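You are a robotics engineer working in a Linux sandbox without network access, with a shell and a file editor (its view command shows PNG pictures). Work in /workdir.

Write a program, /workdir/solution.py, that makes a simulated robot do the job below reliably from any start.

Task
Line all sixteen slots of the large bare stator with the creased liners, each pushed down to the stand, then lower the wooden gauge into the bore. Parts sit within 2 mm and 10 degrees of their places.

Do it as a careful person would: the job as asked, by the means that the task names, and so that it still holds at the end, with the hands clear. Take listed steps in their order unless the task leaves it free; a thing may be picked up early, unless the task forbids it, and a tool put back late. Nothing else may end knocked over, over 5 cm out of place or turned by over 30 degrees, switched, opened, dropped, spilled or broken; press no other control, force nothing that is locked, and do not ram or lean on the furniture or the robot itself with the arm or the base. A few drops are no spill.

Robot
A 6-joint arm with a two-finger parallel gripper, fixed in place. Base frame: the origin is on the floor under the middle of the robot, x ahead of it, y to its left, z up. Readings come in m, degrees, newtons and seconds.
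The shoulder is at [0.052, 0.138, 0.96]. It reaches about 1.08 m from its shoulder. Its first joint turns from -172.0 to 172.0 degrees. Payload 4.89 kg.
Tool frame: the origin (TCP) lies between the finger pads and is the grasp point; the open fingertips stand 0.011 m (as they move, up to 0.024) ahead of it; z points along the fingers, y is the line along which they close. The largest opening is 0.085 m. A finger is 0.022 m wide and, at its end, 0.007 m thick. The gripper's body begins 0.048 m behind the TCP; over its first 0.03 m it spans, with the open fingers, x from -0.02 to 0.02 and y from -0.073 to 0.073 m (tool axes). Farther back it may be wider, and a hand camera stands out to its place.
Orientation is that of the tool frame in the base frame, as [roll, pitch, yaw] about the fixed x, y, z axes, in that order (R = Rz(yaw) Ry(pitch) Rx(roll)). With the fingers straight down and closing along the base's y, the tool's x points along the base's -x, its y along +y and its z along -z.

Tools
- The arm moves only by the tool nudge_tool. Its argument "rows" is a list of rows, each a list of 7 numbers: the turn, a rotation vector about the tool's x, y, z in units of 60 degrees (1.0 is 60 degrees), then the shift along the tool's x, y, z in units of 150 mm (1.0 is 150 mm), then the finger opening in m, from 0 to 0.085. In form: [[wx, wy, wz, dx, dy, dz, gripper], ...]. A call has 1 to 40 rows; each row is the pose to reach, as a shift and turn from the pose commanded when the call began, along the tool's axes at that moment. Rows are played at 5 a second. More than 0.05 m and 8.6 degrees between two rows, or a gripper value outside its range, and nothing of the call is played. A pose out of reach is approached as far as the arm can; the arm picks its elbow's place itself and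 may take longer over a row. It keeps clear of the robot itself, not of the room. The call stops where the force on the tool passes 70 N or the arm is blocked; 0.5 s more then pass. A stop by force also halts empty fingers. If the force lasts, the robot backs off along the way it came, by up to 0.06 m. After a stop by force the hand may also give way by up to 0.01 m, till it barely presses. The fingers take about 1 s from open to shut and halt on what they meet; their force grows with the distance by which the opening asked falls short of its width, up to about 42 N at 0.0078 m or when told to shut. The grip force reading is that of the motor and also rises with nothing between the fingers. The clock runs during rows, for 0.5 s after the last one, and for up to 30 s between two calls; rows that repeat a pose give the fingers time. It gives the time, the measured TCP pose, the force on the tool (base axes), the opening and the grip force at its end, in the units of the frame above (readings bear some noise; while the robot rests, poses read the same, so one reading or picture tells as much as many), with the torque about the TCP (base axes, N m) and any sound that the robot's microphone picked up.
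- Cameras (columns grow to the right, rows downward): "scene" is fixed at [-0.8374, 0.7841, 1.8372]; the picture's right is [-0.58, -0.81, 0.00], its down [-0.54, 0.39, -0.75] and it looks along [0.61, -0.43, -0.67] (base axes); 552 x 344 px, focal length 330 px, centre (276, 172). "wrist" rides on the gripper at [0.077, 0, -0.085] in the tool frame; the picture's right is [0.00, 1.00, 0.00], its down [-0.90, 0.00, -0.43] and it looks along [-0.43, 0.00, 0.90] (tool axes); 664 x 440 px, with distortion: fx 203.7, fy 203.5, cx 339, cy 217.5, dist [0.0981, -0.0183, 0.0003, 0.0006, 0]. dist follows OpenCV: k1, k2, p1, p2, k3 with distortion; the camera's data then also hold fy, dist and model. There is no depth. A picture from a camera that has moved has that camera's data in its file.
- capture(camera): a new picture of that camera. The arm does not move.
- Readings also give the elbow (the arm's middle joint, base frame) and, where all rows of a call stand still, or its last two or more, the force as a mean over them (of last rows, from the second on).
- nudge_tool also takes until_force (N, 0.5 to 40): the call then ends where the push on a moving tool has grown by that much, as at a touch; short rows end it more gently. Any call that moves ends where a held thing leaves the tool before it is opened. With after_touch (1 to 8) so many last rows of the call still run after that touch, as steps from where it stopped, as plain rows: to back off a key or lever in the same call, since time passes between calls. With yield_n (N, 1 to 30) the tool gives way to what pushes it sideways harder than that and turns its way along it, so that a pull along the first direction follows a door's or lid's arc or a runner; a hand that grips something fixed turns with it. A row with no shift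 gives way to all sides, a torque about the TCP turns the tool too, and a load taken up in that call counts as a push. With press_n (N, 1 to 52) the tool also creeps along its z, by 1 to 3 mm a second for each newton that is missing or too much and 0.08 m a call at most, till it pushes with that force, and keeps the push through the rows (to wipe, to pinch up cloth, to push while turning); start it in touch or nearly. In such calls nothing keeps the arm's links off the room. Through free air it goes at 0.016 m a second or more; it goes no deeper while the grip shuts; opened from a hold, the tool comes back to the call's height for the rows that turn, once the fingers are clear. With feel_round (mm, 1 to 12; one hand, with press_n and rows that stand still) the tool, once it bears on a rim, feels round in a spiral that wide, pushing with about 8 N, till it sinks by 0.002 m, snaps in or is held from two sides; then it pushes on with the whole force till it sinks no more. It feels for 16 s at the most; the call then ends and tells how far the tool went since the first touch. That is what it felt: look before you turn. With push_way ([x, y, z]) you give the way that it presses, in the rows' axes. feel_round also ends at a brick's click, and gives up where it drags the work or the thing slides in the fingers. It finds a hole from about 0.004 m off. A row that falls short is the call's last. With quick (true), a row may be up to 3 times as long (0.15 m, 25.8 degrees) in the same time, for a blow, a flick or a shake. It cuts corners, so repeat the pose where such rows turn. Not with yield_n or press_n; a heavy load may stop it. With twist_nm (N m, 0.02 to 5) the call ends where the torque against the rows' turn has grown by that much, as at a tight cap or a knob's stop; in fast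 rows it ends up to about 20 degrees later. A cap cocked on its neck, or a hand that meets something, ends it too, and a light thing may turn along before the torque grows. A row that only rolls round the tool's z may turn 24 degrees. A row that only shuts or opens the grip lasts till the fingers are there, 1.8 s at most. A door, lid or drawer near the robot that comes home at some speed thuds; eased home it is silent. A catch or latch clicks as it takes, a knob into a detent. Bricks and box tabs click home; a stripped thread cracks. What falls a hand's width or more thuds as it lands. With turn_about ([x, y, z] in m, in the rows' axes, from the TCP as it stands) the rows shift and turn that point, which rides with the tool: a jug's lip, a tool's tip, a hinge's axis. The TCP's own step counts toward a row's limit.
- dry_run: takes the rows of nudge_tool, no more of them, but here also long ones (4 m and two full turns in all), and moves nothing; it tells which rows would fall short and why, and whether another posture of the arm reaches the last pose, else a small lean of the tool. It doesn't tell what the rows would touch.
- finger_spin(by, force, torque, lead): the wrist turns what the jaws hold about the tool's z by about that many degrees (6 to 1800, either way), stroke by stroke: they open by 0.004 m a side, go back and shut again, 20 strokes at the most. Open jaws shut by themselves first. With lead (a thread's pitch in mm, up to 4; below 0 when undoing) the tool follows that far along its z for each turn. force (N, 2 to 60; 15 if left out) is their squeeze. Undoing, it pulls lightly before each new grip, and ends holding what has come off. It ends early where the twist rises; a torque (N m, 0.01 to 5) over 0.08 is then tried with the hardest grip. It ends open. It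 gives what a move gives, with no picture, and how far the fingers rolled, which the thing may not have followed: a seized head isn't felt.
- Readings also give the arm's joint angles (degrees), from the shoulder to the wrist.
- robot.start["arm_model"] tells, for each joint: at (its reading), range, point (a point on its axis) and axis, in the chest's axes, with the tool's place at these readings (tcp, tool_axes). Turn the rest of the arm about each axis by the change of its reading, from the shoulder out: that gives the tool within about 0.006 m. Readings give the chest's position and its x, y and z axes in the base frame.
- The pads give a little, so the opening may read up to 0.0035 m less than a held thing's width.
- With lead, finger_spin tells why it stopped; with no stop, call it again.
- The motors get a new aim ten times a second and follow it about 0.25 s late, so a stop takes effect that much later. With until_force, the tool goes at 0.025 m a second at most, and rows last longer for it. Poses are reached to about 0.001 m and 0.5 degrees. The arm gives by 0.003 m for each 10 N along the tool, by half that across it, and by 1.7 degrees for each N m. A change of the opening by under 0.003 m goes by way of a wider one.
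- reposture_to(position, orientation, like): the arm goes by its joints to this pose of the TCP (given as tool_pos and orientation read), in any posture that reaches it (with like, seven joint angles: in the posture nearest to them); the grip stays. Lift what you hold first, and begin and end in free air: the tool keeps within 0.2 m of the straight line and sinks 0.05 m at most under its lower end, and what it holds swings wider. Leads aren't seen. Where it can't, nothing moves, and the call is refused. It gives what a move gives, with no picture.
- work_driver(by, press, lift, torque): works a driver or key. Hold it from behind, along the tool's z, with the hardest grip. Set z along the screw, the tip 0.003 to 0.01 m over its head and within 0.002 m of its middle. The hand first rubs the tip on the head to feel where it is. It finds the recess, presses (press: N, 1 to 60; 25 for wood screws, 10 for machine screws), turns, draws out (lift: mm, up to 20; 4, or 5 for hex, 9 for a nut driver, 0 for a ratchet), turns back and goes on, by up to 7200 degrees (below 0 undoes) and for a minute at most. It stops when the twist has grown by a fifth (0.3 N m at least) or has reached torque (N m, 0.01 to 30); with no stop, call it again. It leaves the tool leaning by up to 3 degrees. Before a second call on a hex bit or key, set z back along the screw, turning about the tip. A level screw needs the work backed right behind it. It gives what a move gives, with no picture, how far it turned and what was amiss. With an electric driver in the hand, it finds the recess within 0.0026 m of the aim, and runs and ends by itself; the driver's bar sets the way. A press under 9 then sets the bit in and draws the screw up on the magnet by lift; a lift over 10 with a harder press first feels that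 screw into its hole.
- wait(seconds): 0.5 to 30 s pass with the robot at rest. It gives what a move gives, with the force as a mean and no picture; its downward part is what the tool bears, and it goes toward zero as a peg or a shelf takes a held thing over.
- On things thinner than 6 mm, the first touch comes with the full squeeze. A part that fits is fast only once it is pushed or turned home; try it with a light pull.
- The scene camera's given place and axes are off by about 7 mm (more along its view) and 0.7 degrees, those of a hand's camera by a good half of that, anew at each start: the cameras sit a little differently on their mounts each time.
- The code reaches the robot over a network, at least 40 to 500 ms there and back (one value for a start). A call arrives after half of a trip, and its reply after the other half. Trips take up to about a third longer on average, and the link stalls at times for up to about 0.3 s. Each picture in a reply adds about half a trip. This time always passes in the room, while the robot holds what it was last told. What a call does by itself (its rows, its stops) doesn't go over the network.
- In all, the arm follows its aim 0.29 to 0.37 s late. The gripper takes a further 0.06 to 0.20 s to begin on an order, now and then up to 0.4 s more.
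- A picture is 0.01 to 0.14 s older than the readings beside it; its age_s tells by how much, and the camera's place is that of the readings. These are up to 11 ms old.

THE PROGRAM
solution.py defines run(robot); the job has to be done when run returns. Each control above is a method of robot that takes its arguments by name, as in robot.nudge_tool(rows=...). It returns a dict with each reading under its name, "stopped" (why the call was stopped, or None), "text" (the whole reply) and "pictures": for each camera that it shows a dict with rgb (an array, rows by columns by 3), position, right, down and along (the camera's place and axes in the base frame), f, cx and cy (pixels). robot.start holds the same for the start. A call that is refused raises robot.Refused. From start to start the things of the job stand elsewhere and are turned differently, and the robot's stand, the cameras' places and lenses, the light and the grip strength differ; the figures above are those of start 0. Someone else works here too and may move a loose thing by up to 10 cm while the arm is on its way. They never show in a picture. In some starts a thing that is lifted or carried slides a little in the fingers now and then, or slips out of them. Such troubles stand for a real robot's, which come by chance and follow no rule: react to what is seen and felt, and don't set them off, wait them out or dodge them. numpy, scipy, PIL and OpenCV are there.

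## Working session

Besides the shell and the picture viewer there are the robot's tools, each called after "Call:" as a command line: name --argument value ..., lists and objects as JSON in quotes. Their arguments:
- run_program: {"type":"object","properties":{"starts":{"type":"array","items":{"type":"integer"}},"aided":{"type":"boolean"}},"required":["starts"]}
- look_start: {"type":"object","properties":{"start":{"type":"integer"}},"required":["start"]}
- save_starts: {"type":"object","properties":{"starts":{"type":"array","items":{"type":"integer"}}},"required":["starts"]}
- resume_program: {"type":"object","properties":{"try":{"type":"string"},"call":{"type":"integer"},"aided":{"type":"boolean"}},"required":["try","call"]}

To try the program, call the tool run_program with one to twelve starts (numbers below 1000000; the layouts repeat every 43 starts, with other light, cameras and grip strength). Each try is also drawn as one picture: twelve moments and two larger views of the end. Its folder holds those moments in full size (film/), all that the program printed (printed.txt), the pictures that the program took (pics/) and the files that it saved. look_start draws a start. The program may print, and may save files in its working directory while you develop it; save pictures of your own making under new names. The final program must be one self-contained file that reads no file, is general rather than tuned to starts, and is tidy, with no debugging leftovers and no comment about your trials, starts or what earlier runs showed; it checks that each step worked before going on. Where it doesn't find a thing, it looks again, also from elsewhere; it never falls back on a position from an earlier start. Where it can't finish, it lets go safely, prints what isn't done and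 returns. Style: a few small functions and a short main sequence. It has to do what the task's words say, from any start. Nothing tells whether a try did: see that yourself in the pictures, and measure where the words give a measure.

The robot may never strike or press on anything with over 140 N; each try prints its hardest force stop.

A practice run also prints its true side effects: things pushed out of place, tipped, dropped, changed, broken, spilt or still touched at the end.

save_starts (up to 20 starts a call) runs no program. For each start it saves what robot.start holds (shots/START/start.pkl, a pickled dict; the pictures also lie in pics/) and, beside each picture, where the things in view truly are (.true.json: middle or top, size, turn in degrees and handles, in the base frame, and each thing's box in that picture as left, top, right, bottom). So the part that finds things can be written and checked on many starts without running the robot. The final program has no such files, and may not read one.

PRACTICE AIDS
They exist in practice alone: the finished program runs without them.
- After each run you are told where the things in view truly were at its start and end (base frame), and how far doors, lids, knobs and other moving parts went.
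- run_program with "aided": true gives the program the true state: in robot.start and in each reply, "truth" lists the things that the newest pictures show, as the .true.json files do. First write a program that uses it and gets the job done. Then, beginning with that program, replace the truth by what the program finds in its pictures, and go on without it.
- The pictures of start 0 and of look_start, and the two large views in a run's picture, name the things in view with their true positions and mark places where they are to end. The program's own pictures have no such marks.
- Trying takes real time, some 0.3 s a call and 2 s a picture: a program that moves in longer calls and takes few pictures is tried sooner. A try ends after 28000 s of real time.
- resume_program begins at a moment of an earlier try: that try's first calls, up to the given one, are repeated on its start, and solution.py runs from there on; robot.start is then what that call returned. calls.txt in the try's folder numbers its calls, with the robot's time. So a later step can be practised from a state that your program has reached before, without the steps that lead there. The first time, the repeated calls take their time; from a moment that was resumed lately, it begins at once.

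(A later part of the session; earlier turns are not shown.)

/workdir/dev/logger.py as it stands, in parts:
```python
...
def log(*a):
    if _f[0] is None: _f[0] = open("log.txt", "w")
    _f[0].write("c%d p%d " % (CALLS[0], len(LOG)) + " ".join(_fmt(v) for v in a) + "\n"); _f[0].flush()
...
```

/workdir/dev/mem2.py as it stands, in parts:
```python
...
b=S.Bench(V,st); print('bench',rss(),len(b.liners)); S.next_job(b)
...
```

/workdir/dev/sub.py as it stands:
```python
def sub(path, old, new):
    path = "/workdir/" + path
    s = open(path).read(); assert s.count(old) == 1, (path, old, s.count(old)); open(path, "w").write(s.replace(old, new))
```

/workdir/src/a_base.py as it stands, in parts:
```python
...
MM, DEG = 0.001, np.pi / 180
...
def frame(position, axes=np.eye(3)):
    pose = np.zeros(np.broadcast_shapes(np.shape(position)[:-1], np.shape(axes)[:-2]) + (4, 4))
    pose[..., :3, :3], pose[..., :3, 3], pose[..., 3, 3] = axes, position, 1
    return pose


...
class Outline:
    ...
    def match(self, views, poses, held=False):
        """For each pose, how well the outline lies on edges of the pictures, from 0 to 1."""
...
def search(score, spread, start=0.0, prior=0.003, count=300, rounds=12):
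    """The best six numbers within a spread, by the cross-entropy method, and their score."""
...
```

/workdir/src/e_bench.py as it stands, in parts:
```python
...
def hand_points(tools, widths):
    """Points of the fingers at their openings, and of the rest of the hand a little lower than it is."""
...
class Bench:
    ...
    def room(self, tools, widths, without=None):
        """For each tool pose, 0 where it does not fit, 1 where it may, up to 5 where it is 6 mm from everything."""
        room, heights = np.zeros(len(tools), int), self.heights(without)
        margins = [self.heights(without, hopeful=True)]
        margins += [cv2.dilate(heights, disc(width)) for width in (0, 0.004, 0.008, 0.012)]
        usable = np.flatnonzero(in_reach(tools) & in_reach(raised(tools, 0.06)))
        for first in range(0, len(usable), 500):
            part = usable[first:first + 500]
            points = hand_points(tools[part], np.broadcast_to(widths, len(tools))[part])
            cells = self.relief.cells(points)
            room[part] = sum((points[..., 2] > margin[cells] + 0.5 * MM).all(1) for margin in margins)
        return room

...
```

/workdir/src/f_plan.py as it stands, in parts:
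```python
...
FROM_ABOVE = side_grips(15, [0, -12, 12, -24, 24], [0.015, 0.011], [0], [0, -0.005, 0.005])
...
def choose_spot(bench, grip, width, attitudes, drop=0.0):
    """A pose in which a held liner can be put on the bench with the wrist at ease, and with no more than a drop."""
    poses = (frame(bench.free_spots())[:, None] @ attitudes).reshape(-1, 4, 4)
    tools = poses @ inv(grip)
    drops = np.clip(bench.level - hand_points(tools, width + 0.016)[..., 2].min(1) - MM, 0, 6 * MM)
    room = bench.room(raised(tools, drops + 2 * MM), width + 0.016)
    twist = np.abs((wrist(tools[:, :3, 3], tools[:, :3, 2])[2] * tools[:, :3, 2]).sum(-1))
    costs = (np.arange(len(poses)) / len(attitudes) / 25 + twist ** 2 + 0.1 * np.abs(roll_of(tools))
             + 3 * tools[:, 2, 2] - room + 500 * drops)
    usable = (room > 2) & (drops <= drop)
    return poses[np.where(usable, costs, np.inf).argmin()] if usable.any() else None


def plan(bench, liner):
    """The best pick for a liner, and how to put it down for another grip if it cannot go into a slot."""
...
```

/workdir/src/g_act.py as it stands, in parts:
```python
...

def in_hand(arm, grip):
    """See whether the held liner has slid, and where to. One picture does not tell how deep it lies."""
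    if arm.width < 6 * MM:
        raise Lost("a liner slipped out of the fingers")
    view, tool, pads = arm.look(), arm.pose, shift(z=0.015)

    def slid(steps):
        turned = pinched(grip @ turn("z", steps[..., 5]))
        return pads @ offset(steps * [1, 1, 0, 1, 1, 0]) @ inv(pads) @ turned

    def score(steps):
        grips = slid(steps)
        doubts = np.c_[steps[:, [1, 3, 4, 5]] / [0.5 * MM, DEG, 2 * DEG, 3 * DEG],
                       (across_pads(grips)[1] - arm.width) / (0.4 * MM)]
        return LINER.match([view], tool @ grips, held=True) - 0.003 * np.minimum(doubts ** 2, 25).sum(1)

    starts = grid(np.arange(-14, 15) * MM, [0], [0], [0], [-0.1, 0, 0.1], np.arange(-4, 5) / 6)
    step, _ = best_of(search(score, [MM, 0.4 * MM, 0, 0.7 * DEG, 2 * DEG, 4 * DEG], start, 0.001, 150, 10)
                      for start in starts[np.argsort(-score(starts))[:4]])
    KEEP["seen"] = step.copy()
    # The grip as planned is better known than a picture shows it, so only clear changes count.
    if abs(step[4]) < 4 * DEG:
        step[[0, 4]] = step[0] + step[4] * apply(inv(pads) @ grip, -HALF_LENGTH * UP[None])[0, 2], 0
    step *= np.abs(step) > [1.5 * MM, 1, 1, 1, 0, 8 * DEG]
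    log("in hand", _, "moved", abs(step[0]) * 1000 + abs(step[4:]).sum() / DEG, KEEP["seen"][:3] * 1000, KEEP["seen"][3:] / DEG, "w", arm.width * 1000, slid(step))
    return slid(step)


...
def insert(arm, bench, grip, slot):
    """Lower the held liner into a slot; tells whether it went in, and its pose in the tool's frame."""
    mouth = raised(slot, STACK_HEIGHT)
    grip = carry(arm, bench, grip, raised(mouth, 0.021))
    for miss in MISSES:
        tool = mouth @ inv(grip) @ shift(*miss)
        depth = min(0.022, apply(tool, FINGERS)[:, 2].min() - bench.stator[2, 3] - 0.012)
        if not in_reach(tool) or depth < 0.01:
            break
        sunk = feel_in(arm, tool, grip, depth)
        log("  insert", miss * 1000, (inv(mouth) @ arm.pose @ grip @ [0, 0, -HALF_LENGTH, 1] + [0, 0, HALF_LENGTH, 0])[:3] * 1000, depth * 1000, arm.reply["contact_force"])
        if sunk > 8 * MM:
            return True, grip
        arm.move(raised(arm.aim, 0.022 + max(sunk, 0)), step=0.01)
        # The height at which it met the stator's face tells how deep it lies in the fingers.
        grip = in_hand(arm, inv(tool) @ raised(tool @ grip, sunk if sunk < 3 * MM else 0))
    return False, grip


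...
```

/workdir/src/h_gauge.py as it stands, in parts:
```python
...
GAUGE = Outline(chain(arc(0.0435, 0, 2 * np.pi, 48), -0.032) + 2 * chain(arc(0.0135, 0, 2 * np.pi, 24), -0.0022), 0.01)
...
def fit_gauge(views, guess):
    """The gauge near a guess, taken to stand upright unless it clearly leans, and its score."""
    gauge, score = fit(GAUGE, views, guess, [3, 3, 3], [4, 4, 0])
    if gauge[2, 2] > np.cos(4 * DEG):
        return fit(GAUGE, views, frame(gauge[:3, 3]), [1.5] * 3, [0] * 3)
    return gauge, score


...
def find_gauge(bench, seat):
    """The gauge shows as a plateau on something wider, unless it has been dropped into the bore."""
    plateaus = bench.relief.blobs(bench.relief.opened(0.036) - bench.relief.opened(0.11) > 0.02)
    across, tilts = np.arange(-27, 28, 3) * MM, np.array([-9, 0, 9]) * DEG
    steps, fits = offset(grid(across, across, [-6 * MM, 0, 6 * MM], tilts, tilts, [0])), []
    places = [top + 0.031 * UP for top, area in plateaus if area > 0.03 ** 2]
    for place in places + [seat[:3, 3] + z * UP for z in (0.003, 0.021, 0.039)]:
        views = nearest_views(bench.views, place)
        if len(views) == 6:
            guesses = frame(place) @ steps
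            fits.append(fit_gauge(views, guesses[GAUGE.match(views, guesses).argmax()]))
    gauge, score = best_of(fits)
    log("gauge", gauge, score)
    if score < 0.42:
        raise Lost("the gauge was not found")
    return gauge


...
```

```bash
cd /workdir; cat > dev/ih.py <<'E'
import re,glob,numpy as np
rows=[]
for d in sorted(glob.glob('/workdir/runs/03[0-9]*')):
    try: L=open(d+'/log.txt').read().split('\n')
    except Exception: continue
    cur=None
    for l in L:
        w=l.split()
        if len(w)<3: continue
        if w[2]=='job':
            cur=dict(run=d.split('/')[-1],c=w[0],kind=re.search(r'kind (\S+)',l).group(1),seen=[],ins=0,wed=0,ok=False); rows.append(cur)
        elif cur is None: continue
        elif w[2]=='pick':
            cur['lean']=float(re.search(r'z\[([^\]]*)\]',l).group(1).split()[0])
        elif w[2]=='in' and w[5]=='moved':
            v=np.array(re.sub(r'[\[\]]',' ',l.split('moved')[1].split(' w ')[0]).split(),float); cur['seen'].append((float(w[4]),v[1],v[5],v[6]))
        elif w[2]=='insert': cur['ins']+=1
        elif w[2]=='wedged': cur['wed']+=1
        elif w[2]=='LINED': cur['ok']=True
R=[r for r in rows if r['kind']=='None' and r['seen']]
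print(len(R), 'first try ok', sum(r['ok'] and r['ins']==1 for r in R))
T=np.array([r['seen'][0][2] for r in R]); X=np.array([r['seen'][0][1] for r in R])
print('tilt hist',np.histogram(T,[-90,-8,-6,-5,-4,-3,-2,-1,0,1,2,3,4,5,6,8,90])[0])
print('x hist',np.histogram(X,[-90,-4,-3,-2,-1.5,-1,0,1,1.5,2,3,4,90])[0])
for r in R:
    s=r['seen'][0]
    if abs(s[2])>3.3 or abs(s[1])>1.5 or abs(s[3])>8 or r['ins']>1 or not r['ok']:
        print(r['run'],r['c'],'lean %.2f'%r.get('lean',9),'ins',r['ins'],'wed',r['wed'],r['ok'],' | '.join('%.2f x%.1f t%.1f s%.0f'%s for s in r['seen'][:4]))
E
python3 dev/ih.py
```

```text
475 first try ok 310
tilt hist [  0   0   0   0   1   1   1  31 254  74   0   9  42  44  18   0]
x hist [  2   5  11  18  42 224 147  22   0   1   1   2]
031_start104 c293 lean -0.00 ins 6 wed 0 False 0.56 x1.4 t4.3 s2 | 0.54 x-6.3 t-2.0 s4 | 0.56 x1.6 t-1.9 s3 | 0.57 x1.7 t-2.1 s3
031_start104 c478 lean 0.00 ins 6 wed 0 False 0.56 x-1.8 t1.0 s2 | 0.56 x-8.2 t2.7 s2 | 0.57 x-2.7 t3.0 s1 | 0.56 x-3.0 t3.1 s1
031_start104 c529 lean 0.00 ins 6 wed 0 False 0.54 x0.3 t3.5 s-4 | 0.55 x-10.6 t2.0 s4 | 0.55 x-2.0 t2.3 s5 | 0.55 x-2.1 t1.5 s4
031_start104 c584 lean -0.00 ins 6 wed 0 False 0.53 x-1.0 t-0.2 s-1 | 0.55 x-7.6 t2.2 s3 | 0.55 x-2.6 t2.7 s3 | 0.54 x-2.0 t2.2 s2
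031_start104 c636 lean 0.00 ins 6 wed 0 False 0.56 x-0.2 t0.5 s3 | 0.56 x-7.2 t2.6 s2 | 0.56 x-2.7 t2.3 s-0 | 0.57 x-2.5 t2.3 s-0
031_start104 c685 lean -0.00 ins 6 wed 0 False 0.56 x-2.1 t0.3 s-1 | 0.57 x-7.3 t3.5 s-3 | 0.58 x-3.5 t3.4 s-2 | 0.57 x-3.5 t2.4 s-0
031_start104 c737 lean 0.00 ins 6 wed 0 False 0.56 x0.0 t5.8 s2 | 0.50 x-8.1 t-0.8 s-3 | 0.52 x0.8 t-1.5 s-1 | 0.52 x-0.6 t4.5 s2
031_start104 c789 lean 0.00 ins 6 wed 0 False 0.55 x-0.4 t5.8 s2 | 0.51 x-9.1 t-0.7 s2 | 0.50 x-0.7 t4.5 s1 | 0.52 x-0.1 t-3.7 s2
031_start104 c851 lean 0.00 ins 6 wed 0 False 0.52 x-2.4 t-0.2 s-1 | 0.52 x-6.2 t1.7 s2 | 0.49 x10.4 t-0.4 s0 | 0.54 x-11.5 t2.1 s0
031_start104 c902 lean 0.00 ins 6 wed 0 False 0.58 x0.5 t3.8 s0 | 0.54 x-10.6 t2.6 s1 | 0.56 x-3.0 t2.6 s-0 | 0.56 x-3.0 t2.5 s-0
031_start104 c1062 lean -0.00 ins 6 wed 0 False 0.52 x-0.2 t6.8 s6 | 0.54 x-8.6 t-2.9 s4 | 0.52 x3.0 t-3.4 s4 | 0.53 x2.3 t1.4 s-1
031_start104 c1119 lean -0.00 ins 6 wed 0 False 0.54 x0.0 t6.3 s5 | 0.53 x-8.9 t-2.5 s3 | 0.53 x1.5 t-2.5 s3 | 0.53 x1.1 t-2.4 s4
031_start104 c1176 lean 0.00 ins 6 wed 0 False 0.52 x-0.2 t5.7 s1 | 0.49 x-8.7 t-1.9 s1 | 0.49 x1.1 t-1.6 s-1 | 0.49 x1.2 t0.9 s1
031_start104 c1228 lean -0.00 ins 6 wed 0 False 0.53 x-0.2 t4.8 s-1 | 0.54 x-9.0 t-1.8 s3 | 0.53 x2.1 t-2.2 s4 | 0.51 x1.8 t-2.1 s-0
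031_start104 c1281 lean -0.00 ins 6 wed 0 False 0.56 x0.1 t3.6 s-1 | 0.51 x0.1 t3.2 s-2 | 0.56 x-12.9 t2.8 s2 | 0.57 x-2.8 t2.2 s1
031_start104 c1331 lean -0.00 ins 6 wed 0 False 0.54 x-1.1 t5.5 s-2 | 0.51 x-7.6 t-2.2 s1 | 0.51 x2.5 t-3.5 s4 | 0.53 x2.3 t1.0 s4
031_start104 c1385 lean 0.00 ins 5 wed 20 True 0.53 x0.8 t4.9 s3 | 0.50 x-11.1 t0.8 s3 | 0.43 x2.2 t-2.3 s-1 | 0.38 x5.7 t-6.5 s-4
031_start104 c1464 lean 0.00 ins 6 wed 0 False 0.53 x0.4 t3.3 s-2 | 0.42 x-8.7 t1.6 s-0 | 0.41 x-14.8 t1.3 s-4 | 0.40 x-1.1 t-0.5 s-4
031_start104 c1795 lean 0.00 ins 6 wed 0 False 0.55 x0.7 t5.7 s3 | 0.49 x3.4 t-1.0 s-1 | 0.48 x-10.2 t-0.7 s2 | 0.49 x-0.1 t-0.9 s3
031_start104 c1847 lean -0.00 ins 6 wed 0 False 0.57 x0.6 t4.3 s2 | 0.49 x-8.3 t0.3 s0 | 0.51 x-0.7 t0.5 s-0 | 0.51 x-1.3 t1.0 s0
031_start104 c1902 lean -0.00 ins 6 wed 0 False 0.52 x0.1 t4.6 s-3 | 0.55 x-8.9 t-0.7 s1 | 0.56 x1.0 t0.3 s1 | 0.55 x-0.2 t3.7 s1
031_start104 c1952 lean -0.00 ins 6 wed 0 False 0.55 x-3.1 t1.7 s2 | 0.52 x-6.0 t3.1 s3 | 0.53 x-2.7 t3.8 s2 | 0.54 x-3.2 t3.3 s4
031_start104 c2137 lean 0.00 ins 6 wed 0 False 0.52 x0.6 t4.6 s1 | 0.57 x-8.3 t-1.8 s-1 | 0.57 x1.5 t-0.6 s1 | 0.58 x0.5 t2.7 s-2
031_start104 c2298 lean -0.00 ins 6 wed 0 False 0.51 x0.9 t5.9 s-1 | 0.58 x-8.9 t-0.5 s-2 | 0.56 x0.3 t-1.8 s3 | 0.58 x0.0 t-0.8 s-2
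031_start104 c2355 lean 0.00 ins 6 wed 0 False 0.56 x-0.2 t6.4 s2 | 0.56 x-8.3 t-2.8 s4 | 0.57 x2.7 t-3.2 s4 | 0.55 x2.6 t-3.0 s3
031_start104 c2405 lean 0.00 ins 6 wed 0 False 0.56 x-0.8 t0.1 s1 | 0.58 x-7.8 t2.6 s2 | 0.58 x-2.5 t2.5 s2 | 0.57 x-2.2 t3.0 s2
031_start104 c2459 lean 0.00 ins 6 wed 0 False 0.59 x-0.5 t5.8 s-0 | 0.58 x-9.2 t-1.5 s0 | 0.56 x1.4 t-2.1 s-0 | 0.56 x1.0 t-1.7 s1
031_start104 c2514 lean 0.00 ins 6 wed 0 False 0.57 x0.4 t5.9 s1 | 0.56 x-8.3 t-1.6 s-1 | 0.56 x0.5 t-1.1 s-1 | 0.56 x0.2 t2.1 s-1
031_start104 c2560 lean 0.00 ins 6 wed 0 False 0.55 x-1.0 t0.3 s-1 | 0.59 x-7.3 t2.3 s2 | 0.59 x-2.8 t3.5 s1 | 0.58 x-2.8 t3.1 s0
031_start104 c2612 lean 0.00 ins 6 wed 0 False 0.51 x0.8 t5.8 s2 | 0.58 x-8.3 t-0.9 s-0 | 0.58 x0.2 t-1.3 s-1 | 0.58 x0.2 t-1.3 s-1
031_start104 c2828 lean 0.00 ins 1 wed 0 True 0.54 x-1.5 t1.1 s-4
031_start104 c3031 lean 0.00 ins 6 wed 0 False 0.52 x0.7 t4.9 s-2 | 0.54 x-7.5 t-1.0 s1 | 0.52 x0.5 t-2.1 s5 | 0.51 x0.9 t-0.9 s-1
031_start104 c3087 lean 0.00 ins 6 wed 0 False 0.50 x-3.1 t1.4 s1 | 0.48 x5.1 t-0.2 s3 | 0.48 x-12.5 t4.1 s2 | 0.47 x12.1 t-3.2 s3
031_start104 c3254 lean 0.00 ins 6 wed 0 False 0.53 x0.7 t4.8 s-1 | 0.56 x-7.8 t-0.7 s-2 | 0.53 x0.6 t-1.0 s-2 | 0.52 x0.4 t-1.3 s-3
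031_start104 c3314 lean 0.00 ins 6 wed 0 False 0.54 x-0.3 t0.1 s-1 | 0.57 x-7.1 t2.4 s1 | 0.55 x-2.4 t1.5 s2 | 0.55 x-2.4 t1.9 s1
031_start104 c3363 lean -0.00 ins 6 wed 0 False 0.57 x0.6 t4.3 s-1 | 0.57 x-7.3 t-0.8 s-0 | 0.56 x0.2 t-1.0 s2 | 0.54 x0.7 t-1.5 s1
031_start104 c3626 lean -0.01 ins 6 wed 0 False 0.56 x1.2 t5.0 s1 | 0.57 x-7.5 t-1.4 s-0 | 0.54 x0.9 t-1.8 s1 | 0.54 x1.0 t-1.1 s-1
031_start104 c3679 lean 0.00 ins 6 wed 0 False 0.54 x1.1 t5.9 s5 | 0.54 x-7.2 t-1.9 s1 | 0.51 x1.0 t-1.7 s0 | 0.52 x1.6 t-2.2 s-1
031_start104 c3732 lean 0.00 ins 6 wed 0 False 0.55 x0.3 t4.8 s0 | 0.55 x-7.9 t-0.5 s4 | 0.53 x0.6 t-2.1 s4 | 0.53 x0.5 t-1.9 s5
031_start104 c3789 lean -0.00 ins 6 wed 0 False 0.58 x0.7 t3.3 s0 | 0.57 x-10.9 t2.7 s0 | 0.56 x-1.6 t1.3 s2 | 0.57 x-2.0 t2.3 s1
031_start104 c3842 lean 0.00 ins 6 wed 0 False 0.55 x1.0 t4.3 s-1 | 0.56 x-7.0 t-0.8 s-0 | 0.56 x0.4 t-1.1 s0 | 0.54 x0.4 t-1.0 s-0
031_start104 c3896 lean 0.00 ins 6 wed 0 False 0.51 x0.7 t4.7 s-3 | 0.53 x-7.6 t-0.7 s1 | 0.53 x0.9 t-0.6 s1 | 0.52 x0.3 t2.9 s-1
031_start104 c3949 lean 0.01 ins 6 wed 0 False 0.53 x0.4 t5.6 s3 | 0.51 x-7.8 t-1.3 s0 | 0.49 x1.0 t-2.0 s1 | 0.50 x0.8 t-1.4 s-0
031_start104 c4003 lean 0.00 ins 6 wed 0 False 0.54 x0.1 t0.2 s2 | 0.53 x-7.2 t3.1 s-1 | 0.51 x-3.2 t1.7 s-1 | 0.53 x-1.1 t3.0 s-0
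031_start104 c4058 lean 0.00 ins 6 wed 0 False 0.53 x1.2 t6.4 s-1 | 0.54 x-7.7 t-2.1 s3 | 0.52 x2.6 t-2.9 s1 | 0.52 x1.4 t1.5 s4
031_start104 c4113 lean 0.00 ins 6 wed 0 False 0.55 x1.4 t5.7 s2 | 0.56 x-7.2 t-2.1 s2 | 0.53 x1.6 t-2.1 s3 | 0.54 x1.9 t-1.8 s3
031_start104 c4165 lean 0.00 ins 6 wed 0 False 0.51 x-4.0 t4.5 s-2 | 0.46 x4.2 t1.5 s-1 | 0.43 x-13.3 t3.9 s-6 | 0.48 x8.1 t-3.8 s-1
031_start104 c4215 lean 0.00 ins 6 wed 0 False 0.52 x-0.7 t0.5 s1 | 0.52 x-7.5 t3.6 s0 | 0.53 x-3.0 t1.7 s-0 | 0.51 x-2.9 t3.0 s-1
031_start104 c4269 lean 0.00 ins 6 wed 0 False 0.54 x0.9 t5.0 s1 | 0.54 x-7.8 t-0.7 s0 | 0.53 x1.1 t-2.0 s4 | 0.53 x1.1 t-1.8 s-2
031_start104 c4322 lean -0.00 ins 6 wed 0 False 0.54 x0.5 t4.9 s2 | 0.55 x-7.4 t-1.4 s-1 | 0.52 x0.2 t3.4 s1 | 0.54 x-2.5 t-2.5 s4
031_start104 c4373 lean -0.00 ins 6 wed 0 False 0.56 x1.1 t4.5 s-1 | 0.53 x-7.8 t-0.6 s3 | 0.54 x0.8 t-0.6 s-1 | 0.53 x0.7 t-0.6 s1
031_start104 c4434 lean 0.00 ins 6 wed 0 False 0.55 x1.1 t5.2 s-0 | 0.56 x-6.9 t-1.3 s-1 | 0.53 x1.2 t-1.6 s-0 | 0.53 x1.0 t-1.8 s1
031_start104 c4485 lean -0.00 ins 6 wed 0 False 0.57 x-0.2 t5.6 s0 | 0.55 x-8.5 t-1.7 s-0 | 0.52 x1.1 t-2.1 s4 | 0.55 x0.6 t-1.7 s2
031_start104 c4544 lean -0.00 ins 6 wed 0 False 0.54 x0.3 t4.0 s-1 | 0.53 x-10.4 t2.5 s-2 | 0.51 x-2.8 t3.0 s-0 | 0.50 x8.4 t0.1 s-0
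031_start104 c4594 lean 0.00 ins 6 wed 0 False 0.52 x0.7 t4.4 s-2 | 0.54 x-7.8 t-0.8 s5 | 0.53 x1.2 t-1.5 s4 | 0.54 x0.9 t2.7 s5
031_start104 c4649 lean -0.00 ins 6 wed 0 False 0.52 x0.6 t4.7 s-1 | 0.54 x-7.9 t-0.7 s-0 | 0.53 x0.6 t-0.8 s1 | 0.52 x0.1 t0.1 s-2
031_start104 c4705 lean 0.00 ins 6 wed 0 False 0.53 x0.4 t0.4 s1 | 0.53 x-7.1 t3.6 s-1 | 0.53 x-3.3 t1.9 s3 | 0.53 x-2.0 t1.9 s1
031_start104 c4758 lean 0.00 ins 6 wed 0 False 0.53 x1.4 t4.6 s1 | 0.52 x-8.1 t-0.4 s3 | 0.51 x1.0 t-0.9 s1 | 0.50 x0.5 t-0.7 s-1
031_start104 c4813 lean -0.00 ins 6 wed 0 False 0.54 x0.5 t3.7 s-3 | 0.53 x-10.1 t1.7 s-0 | 0.49 x9.7 t-3.5 s-4 | 0.54 x-8.1 t1.7 s1
031_start104 c4868 lean 0.00 ins 6 wed 0 False 0.53 x-2.1 t1.7 s-1 | 0.53 x-7.5 t2.3 s3 | 0.55 x-2.0 t1.9 s1 | 0.55 x-2.1 t3.6 s-1
031_start104 c4926 lean 0.01 ins 6 wed 5 False 0.52 x0.4 t5.9 s2 | 0.53 x-7.6 t-1.7 s0 | 0.51 x1.9 t-2.9 s4 | 0.53 x0.6 t1.8 s1
031_start104 c4990 lean 0.00 ins 6 wed 0 False 0.51 x0.8 t5.7 s2 | 0.54 x-7.9 t-2.0 s4 | 0.52 x1.9 t-1.7 s3 | 0.54 x1.7 t1.3 s2
031_start104 c5044 lean -0.00 ins 6 wed 0 False 0.54 x0.5 t0.1 s-1 | 0.55 x-7.3 t2.2 s2 | 0.52 x-1.8 t2.5 s3 | 0.53 x-1.9 t2.5 s3
031_start104 c5103 lean -0.00 ins 6 wed 0 False 0.54 x1.1 t4.1 s-4 | 0.51 x-7.1 t0.8 s-2 | 0.53 x-0.9 t-0.8 s4 | 0.54 x0.6 t-0.8 s4
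031_start104 c5153 lean 0.00 ins 6 wed 0 False 0.54 x1.3 t6.0 s3 | 0.54 x-7.4 t-1.4 s2 | 0.52 x1.2 t-2.5 s1 | 0.53 x1.5 t-2.8 s3
031_start104 c5201 lean -0.00 ins 6 wed 0 False 0.55 x3.5 t1.8 s7 | 0.54 x-8.0 t-0.2 s9 | 0.60 x0.3 t-0.3 s2 | 0.57 x0.2 t0.1 s2
031_start104 c5260 lean -0.00 ins 6 wed 0 False 0.55 x-0.9 t0.3 s-2 | 0.56 x-8.5 t2.4 s-0 | 0.55 x-2.2 t2.1 s1 | 0.56 x-2.4 t2.1 s0
031_start104 c5313 lean 0.00 ins 6 wed 0 False 0.50 x1.3 t5.8 s-1 | 0.52 x-7.5 t-1.5 s0 | 0.53 x1.4 t-2.2 s3 | 0.54 x1.4 t-2.4 s3
031_start104 c5366 lean 0.00 ins 6 wed 0 False 0.53 x0.1 t0.4 s-2 | 0.55 x-7.4 t2.6 s-1 | 0.54 x-2.9 t2.8 s-2 | 0.54 x-2.7 t2.7 s-2
031_start104 c5417 lean 0.00 ins 6 wed 0 False 0.56 x0.9 t5.0 s1 | 0.54 x-7.5 t-1.9 s4 | 0.53 x1.9 t-1.4 s-1 | 0.53 x2.2 t-2.4 s4
031_start104 c5469 lean 0.00 ins 6 wed 0 False 0.53 x0.7 t5.2 s2 | 0.52 x-7.5 t-0.7 s-1 | 0.49 x-0.5 t-0.8 s1 | 0.49 x0.5 t-0.6 s0
031_start104 c5519 lean 0.00 ins 6 wed 5 False 0.51 x-3.3 t4.0 s0 | 0.49 x2.5 t0.5 s-1 | 0.46 x-0.7 t3.6 s-2 | 0.44 x2.2 t-0.7 s-1
031_start104 c5588 lean -0.00 ins 6 wed 0 False 0.52 x1.0 t5.4 s-1 | 0.54 x-7.9 t-1.0 s-1 | 0.51 x0.7 t-1.4 s1 | 0.52 x0.5 t3.3 s-2
031_start104 c5638 lean 0.00 ins 6 wed 0 False 0.54 x1.1 t3.4 s2 | 0.51 x1.4 t1.8 s-3 | 0.51 x-13.2 t3.2 s-0 | 0.50 x9.2 t-1.1 s-1
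031_start104 c5697 lean 0.00 ins 6 wed 0 False 0.51 x-0.6 t0.1 s1 | 0.53 x-8.3 t1.5 s4 | 0.48 x10.9 t-0.9 s-2 | 0.53 x-11.1 t1.4 s4
031_start104 c5754 lean 0.00 ins 6 wed 0 False 0.56 x0.8 t4.8 s-1 | 0.53 x-8.0 t-1.1 s5 | 0.52 x1.0 t-1.1 s3 | 0.52 x0.7 t-1.2 s2
031_start104 c5806 lean 0.00 ins 6 wed 0 False 0.53 x0.4 t6.8 s4 | 0.51 x-7.7 t-2.6 s0 | 0.51 x1.5 t-2.8 s1 | 0.51 x2.2 t-3.5 s1
031_start104 c5862 lean 0.00 ins 6 wed 0 False 0.54 x1.4 t5.1 s-2 | 0.56 x-8.0 t-0.9 s2 | 0.54 x0.9 t-2.1 s4 | 0.55 x0.7 t-1.6 s4
031_start104 c5914 lean -0.01 ins 6 wed 0 False 0.54 x0.6 t4.5 s-2 | 0.55 x-7.8 t-0.7 s-2 | 0.52 x0.7 t-0.9 s1 | 0.53 x0.7 t-1.0 s1
031_start104 c5963 lean -0.00 ins 6 wed 0 False 0.56 x0.4 t4.2 s-3 | 0.54 x-7.6 t0.3 s-2 | 0.58 x3.3 t-1.4 s4 | 0.57 x2.0 t1.1 s6
031_start104 c6109 lean 0.00 ins 6 wed 0 False 0.49 x0.3 t5.3 s4 | 0.57 x-9.0 t-1.6 s1 | 0.57 x1.3 t-2.5 s2 | 0.57 x1.0 t-2.3 s0
031_start104 c6166 lean -0.00 ins 6 wed 0 False 0.51 x-1.7 t0.9 s2 | 0.56 x-9.5 t1.8 s0 | 0.47 x10.6 t-1.0 s-1 | 0.55 x-10.8 t1.6 s-1
031_start104 c6218 lean 0.00 ins 6 wed 0 False 0.57 x0.7 t6.0 s-0 | 0.54 x-8.2 t-1.9 s-0 | 0.54 x2.1 t-2.0 s-2 | 0.55 x1.4 t1.7 s0
031_start104 c6268 lean 0.00 ins 6 wed 0 False 0.54 x0.5 t4.6 s0 | 0.50 x-9.0 t-0.5 s3 | 0.50 x0.8 t-0.6 s4 | 0.51 x0.8 t-0.3 s4
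031_start104 c6318 lean 0.00 ins 6 wed 0 False 0.54 x-1.1 t4.3 s-1 | 0.50 x-9.1 t-0.9 s2 | 0.50 x0.5 t-0.6 s2 | 0.50 x0.7 t-0.8 s2
031_start104 c6370 lean 0.00 ins 6 wed 0 False 0.55 x-0.4 t6.8 s1 | 0.52 x-9.1 t-1.1 s-2 | 0.54 x1.1 t2.1 s2 | 0.50 x-1.9 t-2.8 s-2
031_start104 c6424 lean 0.00 ins 6 wed 0 False 0.57 x1.0 t5.2 s3 | 0.53 x-8.4 t-1.0 s1 | 0.54 x1.3 t-0.8 s2 | 0.53 x1.1 t-1.1 s2
031_start104 c6478 lean 0.00 ins 6 wed 0 False 0.54 x-0.3 t6.3 s2 | 0.56 x-8.8 t-2.4 s4 | 0.53 x2.2 t-3.5 s4 | 0.53 x2.1 t-2.5 s4
031_start104 c6532 lean 0.00 ins 6 wed 0 False 0.56 x0.2 t4.8 s3 | 0.54 x-8.7 t-0.8 s4 | 0.55 x0.9 t-0.5 s2 | 0.53 x0.6 t2.6 s1
031_start104 c6585 lean 0.00 ins 6 wed 0 False 0.53 x-1.4 t-0.3 s-3 | 0.54 x-6.8 t1.7 s2 | 0.48 x9.7 t0.1 s6 | 0.54 x-11.1 t2.3 s1
031_start104 c6637 lean -0.00 ins 6 wed 0 False 0.55 x-0.5 t1.0 s-1 | 0.55 x-7.6 t3.0 s2 | 0.57 x-3.4 t3.0 s2 | 0.56 x-3.0 t2.4 s3
031_start104 c6688 lean 0.00 ins 6 wed 0 False 0.52 x-2.1 t0.3 s3 | 0.47 x7.0 t-2.1 s5 | 0.46 x-11.6 t3.3 s0 | 0.46 x9.3 t-6.0 s6
031_start104 c6743 lean -0.00 ins 6 wed 0 False 0.52 x-0.2 t0.9 s0 | 0.54 x-7.7 t2.4 s2 | 0.54 x-4.0 t3.8 s3 | 0.52 x-3.9 t3.1 s3
031_start104 c6796 lean 0.00 ins 6 wed 0 False 0.48 x-0.4 t5.7 s2 | 0.56 x-9.7 t-1.9 s3 | 0.58 x2.0 t-2.2 s1 | 0.57 x2.1 t-1.8 s1
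031_start104 c6847 lean -0.00 ins 6 wed 0 False 0.54 x-0.3 t5.2 s-1 | 0.55 x-9.7 t0.5 s-0 | 0.56 x-0.4 t-1.0 s4 | 0.57 x-0.6 t-1.1 s4
031_start104 c6905 lean 0.00 ins 6 wed 0 False 0.57 x-0.2 t6.5 s0 | 0.59 x-8.7 t-3.0 s2 | 0.57 x2.5 t-3.0 s2 | 0.57 x1.4 t2.6 s2
031_start104 c6956 lean -0.00 ins 6 wed 0 False 0.53 x-2.1 t0.6 s1 | 0.52 x-6.6 t1.8 s3 | 0.51 x-1.7 t2.3 s3 | 0.51 x-2.1 t2.4 s-3
031_start104 c7010 lean 0.00 ins 6 wed 0 False 0.51 x0.1 t0.8 s-2 | 0.54 x-7.5 t2.1 s1 | 0.52 x-2.2 t2.6 s0 | 0.53 x-2.0 t1.8 s1
031_start104 c7065 lean 0.01 ins 6 wed 0 False 0.55 x-1.6 t0.6 s-1 | 0.52 x-9.2 t2.9 s-1 | 0.53 x-2.6 t3.4 s2 | 0.54 x-2.3 t2.3 s2
031_start104 c7117 lean -0.00 ins 6 wed 0 False 0.55 x0.2 t5.7 s-0 | 0.51 x-8.0 t-1.8 s4 | 0.52 x0.9 t-1.6 s1 | 0.51 x0.5 t3.1 s-3
031_start104 c7168 lean -0.00 ins 6 wed 0 False 0.55 x-0.8 t6.6 s1 | 0.53 x-9.9 t-0.3 s-2 | 0.52 x0.3 t-1.4 s1 | 0.53 x-0.5 t-1.3 s-1
031_start104 c7219 lean -0.00 ins 6 wed 0 False 0.54 x0.2 t5.8 s1 | 0.49 x-9.3 t-0.3 s-0 | 0.51 x0.2 t-1.4 s3 | 0.50 x-0.0 t-1.0 s1
031_start104 c7268 lean 0.00 ins 6 wed 0 False 0.55 x0.5 t5.0 s-2 | 0.51 x-8.3 t-0.9 s2 | 0.52 x0.7 t4.5 s-1 | 0.50 x0.3 t3.9 s2
031_start104 c7320 lean -0.00 ins 6 wed 0 False 0.54 x0.6 t6.9 s-1 | 0.50 x-9.4 t-2.2 s3 | 0.50 x2.3 t-2.1 s-4 | 0.49 x0.7 t4.1 s3
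031_start104 c7369 lean 0.00 ins 6 wed 0 False 0.54 x0.9 t5.2 s0 | 0.50 x-7.6 t-0.6 s1 | 0.51 x0.2 t-1.5 s-1 | 0.51 x-0.3 t3.4 s-2
031_start104 c7421 lean 0.00 ins 6 wed 0 False 0.55 x0.7 t4.3 s-1 | 0.53 x-8.5 t0.4 s4 | 0.53 x0.2 t0.1 s4 | 0.52 x-0.0 t-0.7 s4
031_start104 c7474 lean 0.00 ins 6 wed 0 False 0.57 x-0.2 t5.8 s1 | 0.50 x-9.3 t0.1 s-3 | 0.51 x0.6 t-1.9 s-1 | 0.52 x0.0 t-1.8 s-1
031_start104 c7528 lean 0.00 ins 6 wed 0 False 0.53 x-1.9 t0.7 s1 | 0.53 x-8.8 t2.7 s3 | 0.54 x-3.0 t3.5 s2 | 0.55 x-2.7 t2.6 s2
031_start104 c7579 lean 0.01 ins 6 wed 0 False 0.53 x-2.1 t-0.1 s-2 | 0.51 x5.0 t-0.4 s2 | 0.54 x-10.7 t3.3 s-1 | 0.52 x-3.3 t2.0 s-0
031_start104 c7630 lean 0.00 ins 6 wed 0 False 0.51 x-1.9 t-0.2 s-3 | 0.48 x5.3 t-1.4 s-1 | 0.55 x-10.7 t2.5 s-1 | 0.47 x9.7 t0.4 s-2
031_start104 c7684 lean 0.00 ins 6 wed 0 False 0.57 x0.2 t5.4 s1 | 0.60 x-8.2 t-1.6 s2 | 0.58 x1.4 t-1.6 s1 | 0.57 x1.4 t-1.8 s1
031_start104 c7738 lean 0.01 ins 6 wed 0 False 0.53 x-2.0 t0.3 s4 | 0.52 x-7.2 t3.1 s3 | 0.53 x-3.4 t3.2 s2 | 0.52 x-3.5 t6.2 s4
031_start104 c7794 lean -0.00 ins 6 wed 0 False 0.53 x-3.6 t1.9 s1 | 0.50 x-7.2 t3.2 s4 | 0.54 x-3.0 t3.5 s4 | 0.53 x-2.8 t2.8 s4
031_start104 c7846 lean 0.00 ins 6 wed 0 False 0.56 x-1.1 t0.5 s1 | 0.52 x-8.4 t2.9 s2 | 0.52 x-2.9 t4.2 s1 | 0.54 x-0.9 t0.1 s2
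031_start104 c7902 lean -0.00 ins 6 wed 0 False 0.55 x0.3 t-0.1 s-3 | 0.54 x-7.1 t3.5 s-2 | 0.53 x-4.1 t3.5 s-2 | 0.54 x-3.5 t2.7 s-2
031_start104 c7952 lean 0.00 ins 6 wed 0 False 0.54 x1.3 t6.0 s1 | 0.50 x-8.2 t-0.5 s-2 | 0.52 x0.3 t-0.7 s2 | 0.52 x-0.1 t-0.4 s-1
031_start104 c8002 lean 0.00 ins 6 wed 0 False 0.52 x-1.5 t0.8 s-1 | 0.55 x-8.8 t1.8 s0 | 0.49 x10.1 t-0.0 s-0 | 0.56 x-12.4 t2.1 s-0
031_start104 c8054 lean 0.00 ins 6 wed 0 False 0.55 x0.4 t6.0 s3 | 0.53 x-8.4 t-1.9 s-2 | 0.55 x1.6 t2.6 s-1 | 0.53 x-1.3 t-1.9 s-2
031_start104 c8110 lean -0.01 ins 6 wed 0 False 0.53 x0.8 t5.9 s4 | 0.50 x-8.4 t-1.5 s2 | 0.51 x1.6 t-1.1 s-2 | 0.51 x0.4 t2.6 s4
031_start104 c8166 lean 0.00 ins 6 wed 0 False 0.55 x-0.9 t0.7 s1 | 0.53 x-8.5 t4.1 s1 | 0.54 x-0.3 t-0.7 s3 | 0.54 x-0.3 t-0.7 s1
031_start104 c8217 lean 0.00 ins 6 wed 0 False 0.47 x-1.3 t0.3 s0 | 0.52 x-8.8 t2.3 s2 | 0.47 x10.0 t-3.4 s1 | 0.50 x3.9 t-2.1 s1
031_start104 c8272 lean 0.00 ins 6 wed 0 False 0.56 x-2.2 t1.0 s1 | 0.54 x-8.4 t3.8 s0 | 0.55 x-3.6 t3.4 s0 | 0.56 x-3.9 t3.5 s0
031_start104 c8326 lean 0.00 ins 6 wed 0 False 0.56 x0.1 t6.5 s2 | 0.51 x-9.3 t-0.7 s-2 | 0.51 x0.5 t-1.6 s-2 | 0.52 x0.1 t3.2 s1
031_start104 c8379 lean -0.00 ins 6 wed 0 False 0.53 x0.5 t4.5 s1 | 0.56 x-8.2 t-0.7 s-3 | 0.57 x0.8 t-1.3 s-1 | 0.56 x1.2 t-1.8 s1
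031_start104 c8430 lean 0.00 ins 6 wed 0 False 0.54 x-0.3 t5.1 s2 | 0.56 x-8.3 t-1.4 s5 | 0.55 x1.1 t-1.5 s3 | 0.56 x0.9 t-1.4 s4
031_start104 c8480 lean 0.00 ins 6 wed 0 False 0.54 x0.2 t6.2 s3 | 0.53 x-8.6 t-1.9 s5 | 0.52 x1.7 t-1.9 s4 | 0.53 x0.7 t2.5 s4
031_start104 c8531 lean 0.00 ins 6 wed 0 False 0.52 x-1.8 t0.7 s-2 | 0.54 x-8.5 t1.8 s2 | 0.49 x10.1 t0.2 s-3 | 0.55 x-12.1 t2.1 s3
031_start104 c8579 lean 0.00 ins 6 wed 0 False 0.51 x0.8 t4.4 s6 | 0.55 x-8.4 t-0.8 s-0 | 0.57 x1.6 t-0.9 s2 | 0.56 x1.0 t-1.1 s-2
031_start104 c8628 lean -0.00 ins 6 wed 0 False 0.57 x0.2 t5.5 s1 | 0.54 x-8.2 t-1.7 s1 | 0.54 x0.6 t-1.6 s1 | 0.53 x0.7 t-1.3 s0
031_start104 c8677 lean 0.00 ins 6 wed 0 False 0.54 x-0.1 t4.7 s-0 | 0.52 x-8.2 t-0.8 s2 | 0.52 x0.8 t-1.2 s1 | 0.53 x-0.3 t4.1 s2
031_start104 c8729 lean 0.00 ins 6 wed 0 False 0.56 x0.9 t4.9 s1 | 0.53 x-7.6 t-0.7 s-1 | 0.53 x0.4 t-1.4 s1 | 0.54 x0.3 t2.7 s2
031_start104 c8782 lean -0.00 ins 6 wed 0 False 0.56 x-0.7 t5.3 s4 | 0.56 x-9.5 t-1.5 s4 | 0.54 x1.0 t-1.2 s3 | 0.53 x1.2 t-2.1 s2
031_start104 c8832 lean -0.00 ins 6 wed 0 False 0.54 x-1.5 t0.4 s-1 | 0.52 x-9.0 t4.2 s0 | 0.54 x-0.7 t0.2 s1 | 0.54 x0.2 t-0.3 s3
031_start104 c8883 lean 0.00 ins 6 wed 0 False 0.55 x-0.8 t5.0 s-1 | 0.55 x-8.6 t-0.1 s4 | 0.54 x-0.7 t0.3 s5 | 0.53 x-0.6 t0.2 s5
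031_start104 c8939 lean 0.00 ins 6 wed 0 False 0.55 x-0.4 t7.1 s-1 | 0.55 x-9.3 t-3.1 s2 | 0.54 x1.3 t3.9 s1 | 0.55 x-2.4 t-2.0 s2
031_start104 c8994 lean -0.00 ins 6 wed 0 False 0.54 x-0.1 t6.2 s2 | 0.49 x-9.4 t-0.6 s2 | 0.50 x0.2 t-1.8 s2 | 0.51 x0.4 t-2.0 s2
031_start104 c9046 lean 0.00 ins 6 wed 0 False 0.56 x-0.0 t6.4 s2 | 0.52 x-8.9 t0.6 s-1 | 0.51 x-1.5 t-0.2 s-0 | 0.51 x0.1 t-0.6 s-3
031_start104 c9188 lean -0.00 ins 6 wed 0 False 0.51 x2.1 t-2.9 s-8 | 0.53 x-3.0 t-0.9 s-8 | 0.53 x2.1 t2.0 s-4 | 0.53 x-2.8 t-0.3 s-6
031_start104 c9243 lean 0.00 ins 6 wed 0 False 0.53 x-1.6 t0.8 s1 | 0.48 x2.8 t0.3 s-3 | 0.54 x-12.0 t2.1 s-2 | 0.50 x9.5 t-0.6 s-1
031_start104 c9294 lean -0.00 ins 6 wed 0 False 0.54 x1.3 t5.5 s-2 | 0.56 x-7.7 t-1.9 s0 | 0.54 x2.3 t-2.7 s1 | 0.54 x2.0 t-2.2 s-1
031_start104 c9348 lean 0.00 ins 6 wed 0 False 0.54 x0.7 t4.2 s2 | 0.54 x-7.4 t-1.0 s3 | 0.52 x1.2 t-0.2 s-4 | 0.52 x0.8 t-1.4 s1
031_start104 c9402 lean 0.00 ins 6 wed 0 False 0.53 x0.8 t4.4 s-3 | 0.51 x-7.4 t-0.9 s-2 | 0.49 x0.5 t4.3 s-2 | 0.49 x0.5 t-3.9 s-0
031_start104 c9455 lean 0.00 ins 6 wed 0 False 0.55 x0.7 t6.0 s0 | 0.52 x-8.3 t-2.1 s1 | 0.49 x1.8 t-2.1 s-2 | 0.51 x1.7 t0.8 s1
031_start104 c9513 lean 0.00 ins 6 wed 0 False 0.55 x0.7 t4.4 s-0 | 0.59 x-7.3 t-0.8 s-0 | 0.55 x0.6 t-1.2 s-0 | 0.56 x0.8 t-0.7 s1
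031_start104 c9564 lean 0.00 ins 6 wed 0 False 0.52 x-2.0 t1.9 s-4 | 0.55 x-8.7 t3.4 s-1 | 0.51 x8.9 t-4.9 s-0 | 0.51 x-0.2 t3.4 s-2
031_start104 c9621 lean 0.00 ins 6 wed 0 False 0.53 x0.6 t5.4 s3 | 0.52 x-7.9 t-1.0 s-2 | 0.52 x1.2 t-2.6 s1 | 0.50 x1.6 t-2.8 s2
031_start104 c9671 lean 0.00 ins 6 wed 0 False 0.51 x1.3 t5.2 s1 | 0.50 x-7.5 t-1.3 s1 | 0.50 x0.9 t-1.0 s-2 | 0.48 x0.5 t-2.4 s2
031_start104 c9723 lean 0.00 ins 6 wed 0 False 0.52 x1.2 t5.5 s1 | 0.52 x-6.9 t-1.1 s0 | 0.45 x10.7 t0.5 s-1 | 0.46 x-12.0 t-1.0 s-6
031_start104 c9781 lean 0.00 ins 6 wed 0 False 0.54 x0.5 t5.8 s1 | 0.51 x-8.5 t-1.4 s1 | 0.48 x1.5 t-1.6 s2 | 0.48 x1.1 t2.0 s-2
031_start104 c9831 lean -0.00 ins 6 wed 0 False 0.52 x0.3 t4.4 s-1 | 0.49 x-8.4 t-0.9 s-3 | 0.49 x0.7 t-1.4 s-5 | 0.49 x0.4 t-1.3 s-4
031_start104 c9886 lean -0.00 ins 6 wed 0 False 0.54 x1.4 t4.7 s0 | 0.50 x-8.2 t-0.2 s0 | 0.50 x-0.2 t0.3 s1 | 0.51 x0.2 t-0.1 s0
031_start104 c9938 lean 0.00 ins 6 wed 0 False 0.52 x1.3 t4.1 s3 | 0.49 x-7.7 t0.1 s1 | 0.51 x0.6 t-0.6 s2 | 0.50 x-0.0 t0.0 s1
031_start104 c9994 lean 0.00 ins 6 wed 0 False 0.54 x-3.2 t1.8 s-1 | 0.54 x-8.0 t3.3 s1 | 0.54 x-2.9 t3.6 s-0 | 0.50 x9.0 t-0.8 s-1
031_start104 c10046 lean 0.00 ins 6 wed 0 False 0.56 x1.1 t3.7 s1 | 0.57 x-10.0 t2.3 s2 | 0.53 x-2.4 t1.8 s1 | 0.52 x-3.2 t2.1 s1
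031_start104 c10096 lean 0.00 ins 6 wed 0 False 0.55 x0.6 t5.2 s-2 | 0.58 x-7.4 t-1.9 s1 | 0.56 x1.5 t-1.7 s0 | 0.54 x1.5 t-2.1 s1
031_start104 c10149 lean 0.00 ins 6 wed 0 False 0.54 x0.8 t0.5 s-3 | 0.55 x-6.1 t2.0 s-0 | 0.56 x-1.9 t1.9 s2 | 0.53 x-2.0 t2.1 s-1
031_start106 c234 lean 0.00 ins 1 wed 0 True 0.65 x-1.8 t1.6 s1
031_start106 c282 lean -0.00 ins 0 wed 0 False 0.58 x-0.8 t0.8 s1 | 0.58 x-1.3 t0.6 s-0
031_start106 c310 lean -0.00 ins 2 wed 1 True 0.51 x4.1 t-3.1 s31 | 0.63 x3.5 t-5.0 s2
031_start108 c137 lean 0.00 ins 0 wed 0 False 0.72 x-1.1 t0.6 s-1
031_start108 c498 lean 0.00 ins 1 wed 0 True 0.66 x-1.6 t-0.1 s-1
031_start121 c4693 lean 0.00 ins 1 wed 1 True 0.52 x-4.1 t5.2 s24
031_start94 c136 lean -0.21 ins 6 wed 0 False 0.50 x-0.6 t4.1 s-2 | 0.49 x-0.6 t-2.0 s-2 | 0.50 x1.7 t4.2 s0 | 0.53 x-0.5 t-2.5 s-2
031_start94 c637 lean 0.01 ins 2 wed 0 True 0.48 x0.4 t1.2 s-4 | 0.50 x0.9 t1.4 s-3
031_start94 c795 lean 0.00 ins 2 wed 0 True 0.50 x10.2 t-1.6 s-3 | 0.47 x-9.7 t0.8 s2
031_start94 c981 lean -0.00 ins 1 wed 0 True 0.43 x-1.6 t1.2 s-3
031_start97 c397 lean -0.00 ins 1 wed 0 True 0.69 x-1.6 t1.2 s2
031_start98 c142 lean -0.21 ins 1 wed 0 True 0.60 x-2.1 t1.3 s-2
032_start104 c468 lean -0.00 ins 2 wed 0 True 0.54 x0.7 t0.9 s0 | 0.53 x1.3 t1.0 s-0
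032_start155 c365 lean 0.00 ins 1 wed 0 True 0.56 x-1.6 t0.3 s4
033_start186 c114 lean -0.21 ins 6 wed 5 False 0.56 x-0.1 t4.2 s-2 | 0.56 x0.1 t-2.7 s0 | 0.56 x2.1 t4.2 s-0 | 0.57 x-0.0 t3.3 s-0
033_start186 c281 lean -0.01 ins 1 wed 0 True 0.56 x-1.8 t1.0 s-1
033_start188 c451 lean 0.00 ins 1 wed 0 True 0.59 x-1.6 t1.0 s-1
033_start209 c234 lean -0.00 ins 1 wed 0 True 0.66 x-2.0 t1.1 s-0
033_start211 c268 lean 0.00 ins 5 wed 15 True 0.67 x-2.7 t1.1 s2 | 0.70 x-0.9 t2.0 s-1 | 0.72 x-0.5 t2.2 s-0 | 0.65 x1.4 t1.2 s2
033_start211 c497 lean -0.00 ins 2 wed 2 True 0.68 x-1.7 t0.6 s2 | 0.69 x-1.9 t0.5 s3
```

```bash
cd /workdir/dev; python3 - <<'E'
from sub import sub
sub("src/g_act.py", '''def in_hand(arm, grip):
''', '''def in_hand(arm, grip, least_slide=3 * MM, least_tilt=5.5 * DEG):
''')
sub("src/g_act.py", "    if abs(step[4]) < 4 * DEG:\n", "    if abs(step[4]) < least_tilt:\n")
sub("src/g_act.py", "np.abs(step) > [1.5 * MM, 1, 1, 1, 0, 8 * DEG]", "np.abs(step) > [least_slide, 1, 1, 1, 0, 8 * DEG]")
sub("src/g_act.py", "sunk if sunk < 3 * MM else 0))", "sunk if sunk < 3 * MM else 0), 1.5 * MM, 4 * DEG)")
sub("src/e_bench.py", '''range(0, len(usable), 500):
            part = usable[first:first + 500]''', '''range(0, len(usable), 150):
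            part = usable[first:first + 150]''')
sub("src/h_gauge.py", '''            fits.append(fit_gauge(views, guesses[GAUGE.match(views, guesses).argmax()]))
''', '''            scores = np.column_stack([GAUGE.match(views, guesses[k::19]) for k in range(19)])
            fits.append(fit_gauge(views, guesses[scores.argmax()]))
''')
E
timeout 400 python3 mem2.py
```

```text
numpy+cv2 rss 43 peak 43
source rss 118 peak 118
views rss 159 peak 159
find_ring rss 174 peak 215 0.2s
slot_rises rss 280 peak 280 1.0s
 before tally rss 320 peak 393 1955005
 after tally rss 312 peak 413 798448 664818
surface_points rss 357 peak 397 15.4s
find_liners rss 358 peak 358 36.3s
bench rss 339 peak 358 16
next_job rss 339 peak 339 0.1s
plan rss 331 peak 481
plan_push rss 361 peak 361 4.2s
find_gauge rss 361 peak 361 8.2s
```

```bash
cd /workdir/dev; python3 - <<'E'
from sub import sub
sub("src/h_gauge.py", "np.column_stack([GAUGE.match(views, guesses[k::19]) for k in range(19)])", "np.concatenate([GAUGE.match(views, part) for part in np.array_split(guesses, len(across))])")
sub("src/f_plan.py", '''    drops = np.clip(bench.level - hand_points(tools, width + 0.016)[..., 2].min(1) - MM, 0, 6 * MM)
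''', '''    lowest = hand_points(tools[:len(attitudes)], width + 0.016)[..., 2].min(1)
    drops = np.resize(np.clip(bench.level - lowest - MM, 0, 6 * MM), len(tools))
''')
E
cat >> mem2.py <<'E'
print(S.find_gauge(b,S.frame(st[:3,3]+0.0335*S.UP))[:3,3], S.plan(b,l)[0].cost)
b.free_spots=lambda: np.zeros((0,3)); print('no spots', S.choose_spot(b,S.FROM_ABOVE[0][0],0.013,S.STANDING))
E
timeout 400 python3 mem2.py; cd ..; grep -i -m2 "gauge" runs/033_start211/log.txt | cut -c1-200
```

```text
numpy+cv2 rss 43 peak 43
source rss 118 peak 118
views rss 160 peak 160
find_ring rss 174 peak 215 0.1s
slot_rises rss 278 peak 278 0.7s
 before tally rss 313 peak 382 1955005
 after tally rss 308 peak 409 798448 664818
surface_points rss 248 peak 398 16.8s
find_liners rss 328 peak 328 51.5s
bench rss 336 peak 336 16
next_job rss 336 peak 336 0.2s
plan rss 336 peak 336
plan_push rss 358 peak 358 3.4s
find_gauge rss 358 peak 358 8.0s
find_gauge rss 358 peak 358 10.2s
[0.5  0.68 0.81] 10.646748017313868
no spots None
c716 p163 gauge <[502.2 684.6 814.6] z[0. 0. 1.] x[1. 0. 0.]> 0.589
c725 p167 gauge closer <[502.6 685.1 815.8] z[0. 0. 1.] x[1. 0. 0.]> 0.610
```

```bash
cd /workdir; python3 dev/final.py; python3 -c "import solution"
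```

```text
1389 lines; long: []
127 functions; longest: [(25, 'shoved'), (25, 'find_liners'), (24, 'match'), (24, 'in_hand'), (23, 'move'), (22, 'plan_push'), (20, 'rake'), (20, 'calibrate'), (20, '__init__'), (19, 'put_down'), (18, 'set_gauge'), (18, 'push_home')]
unused globals set()
```

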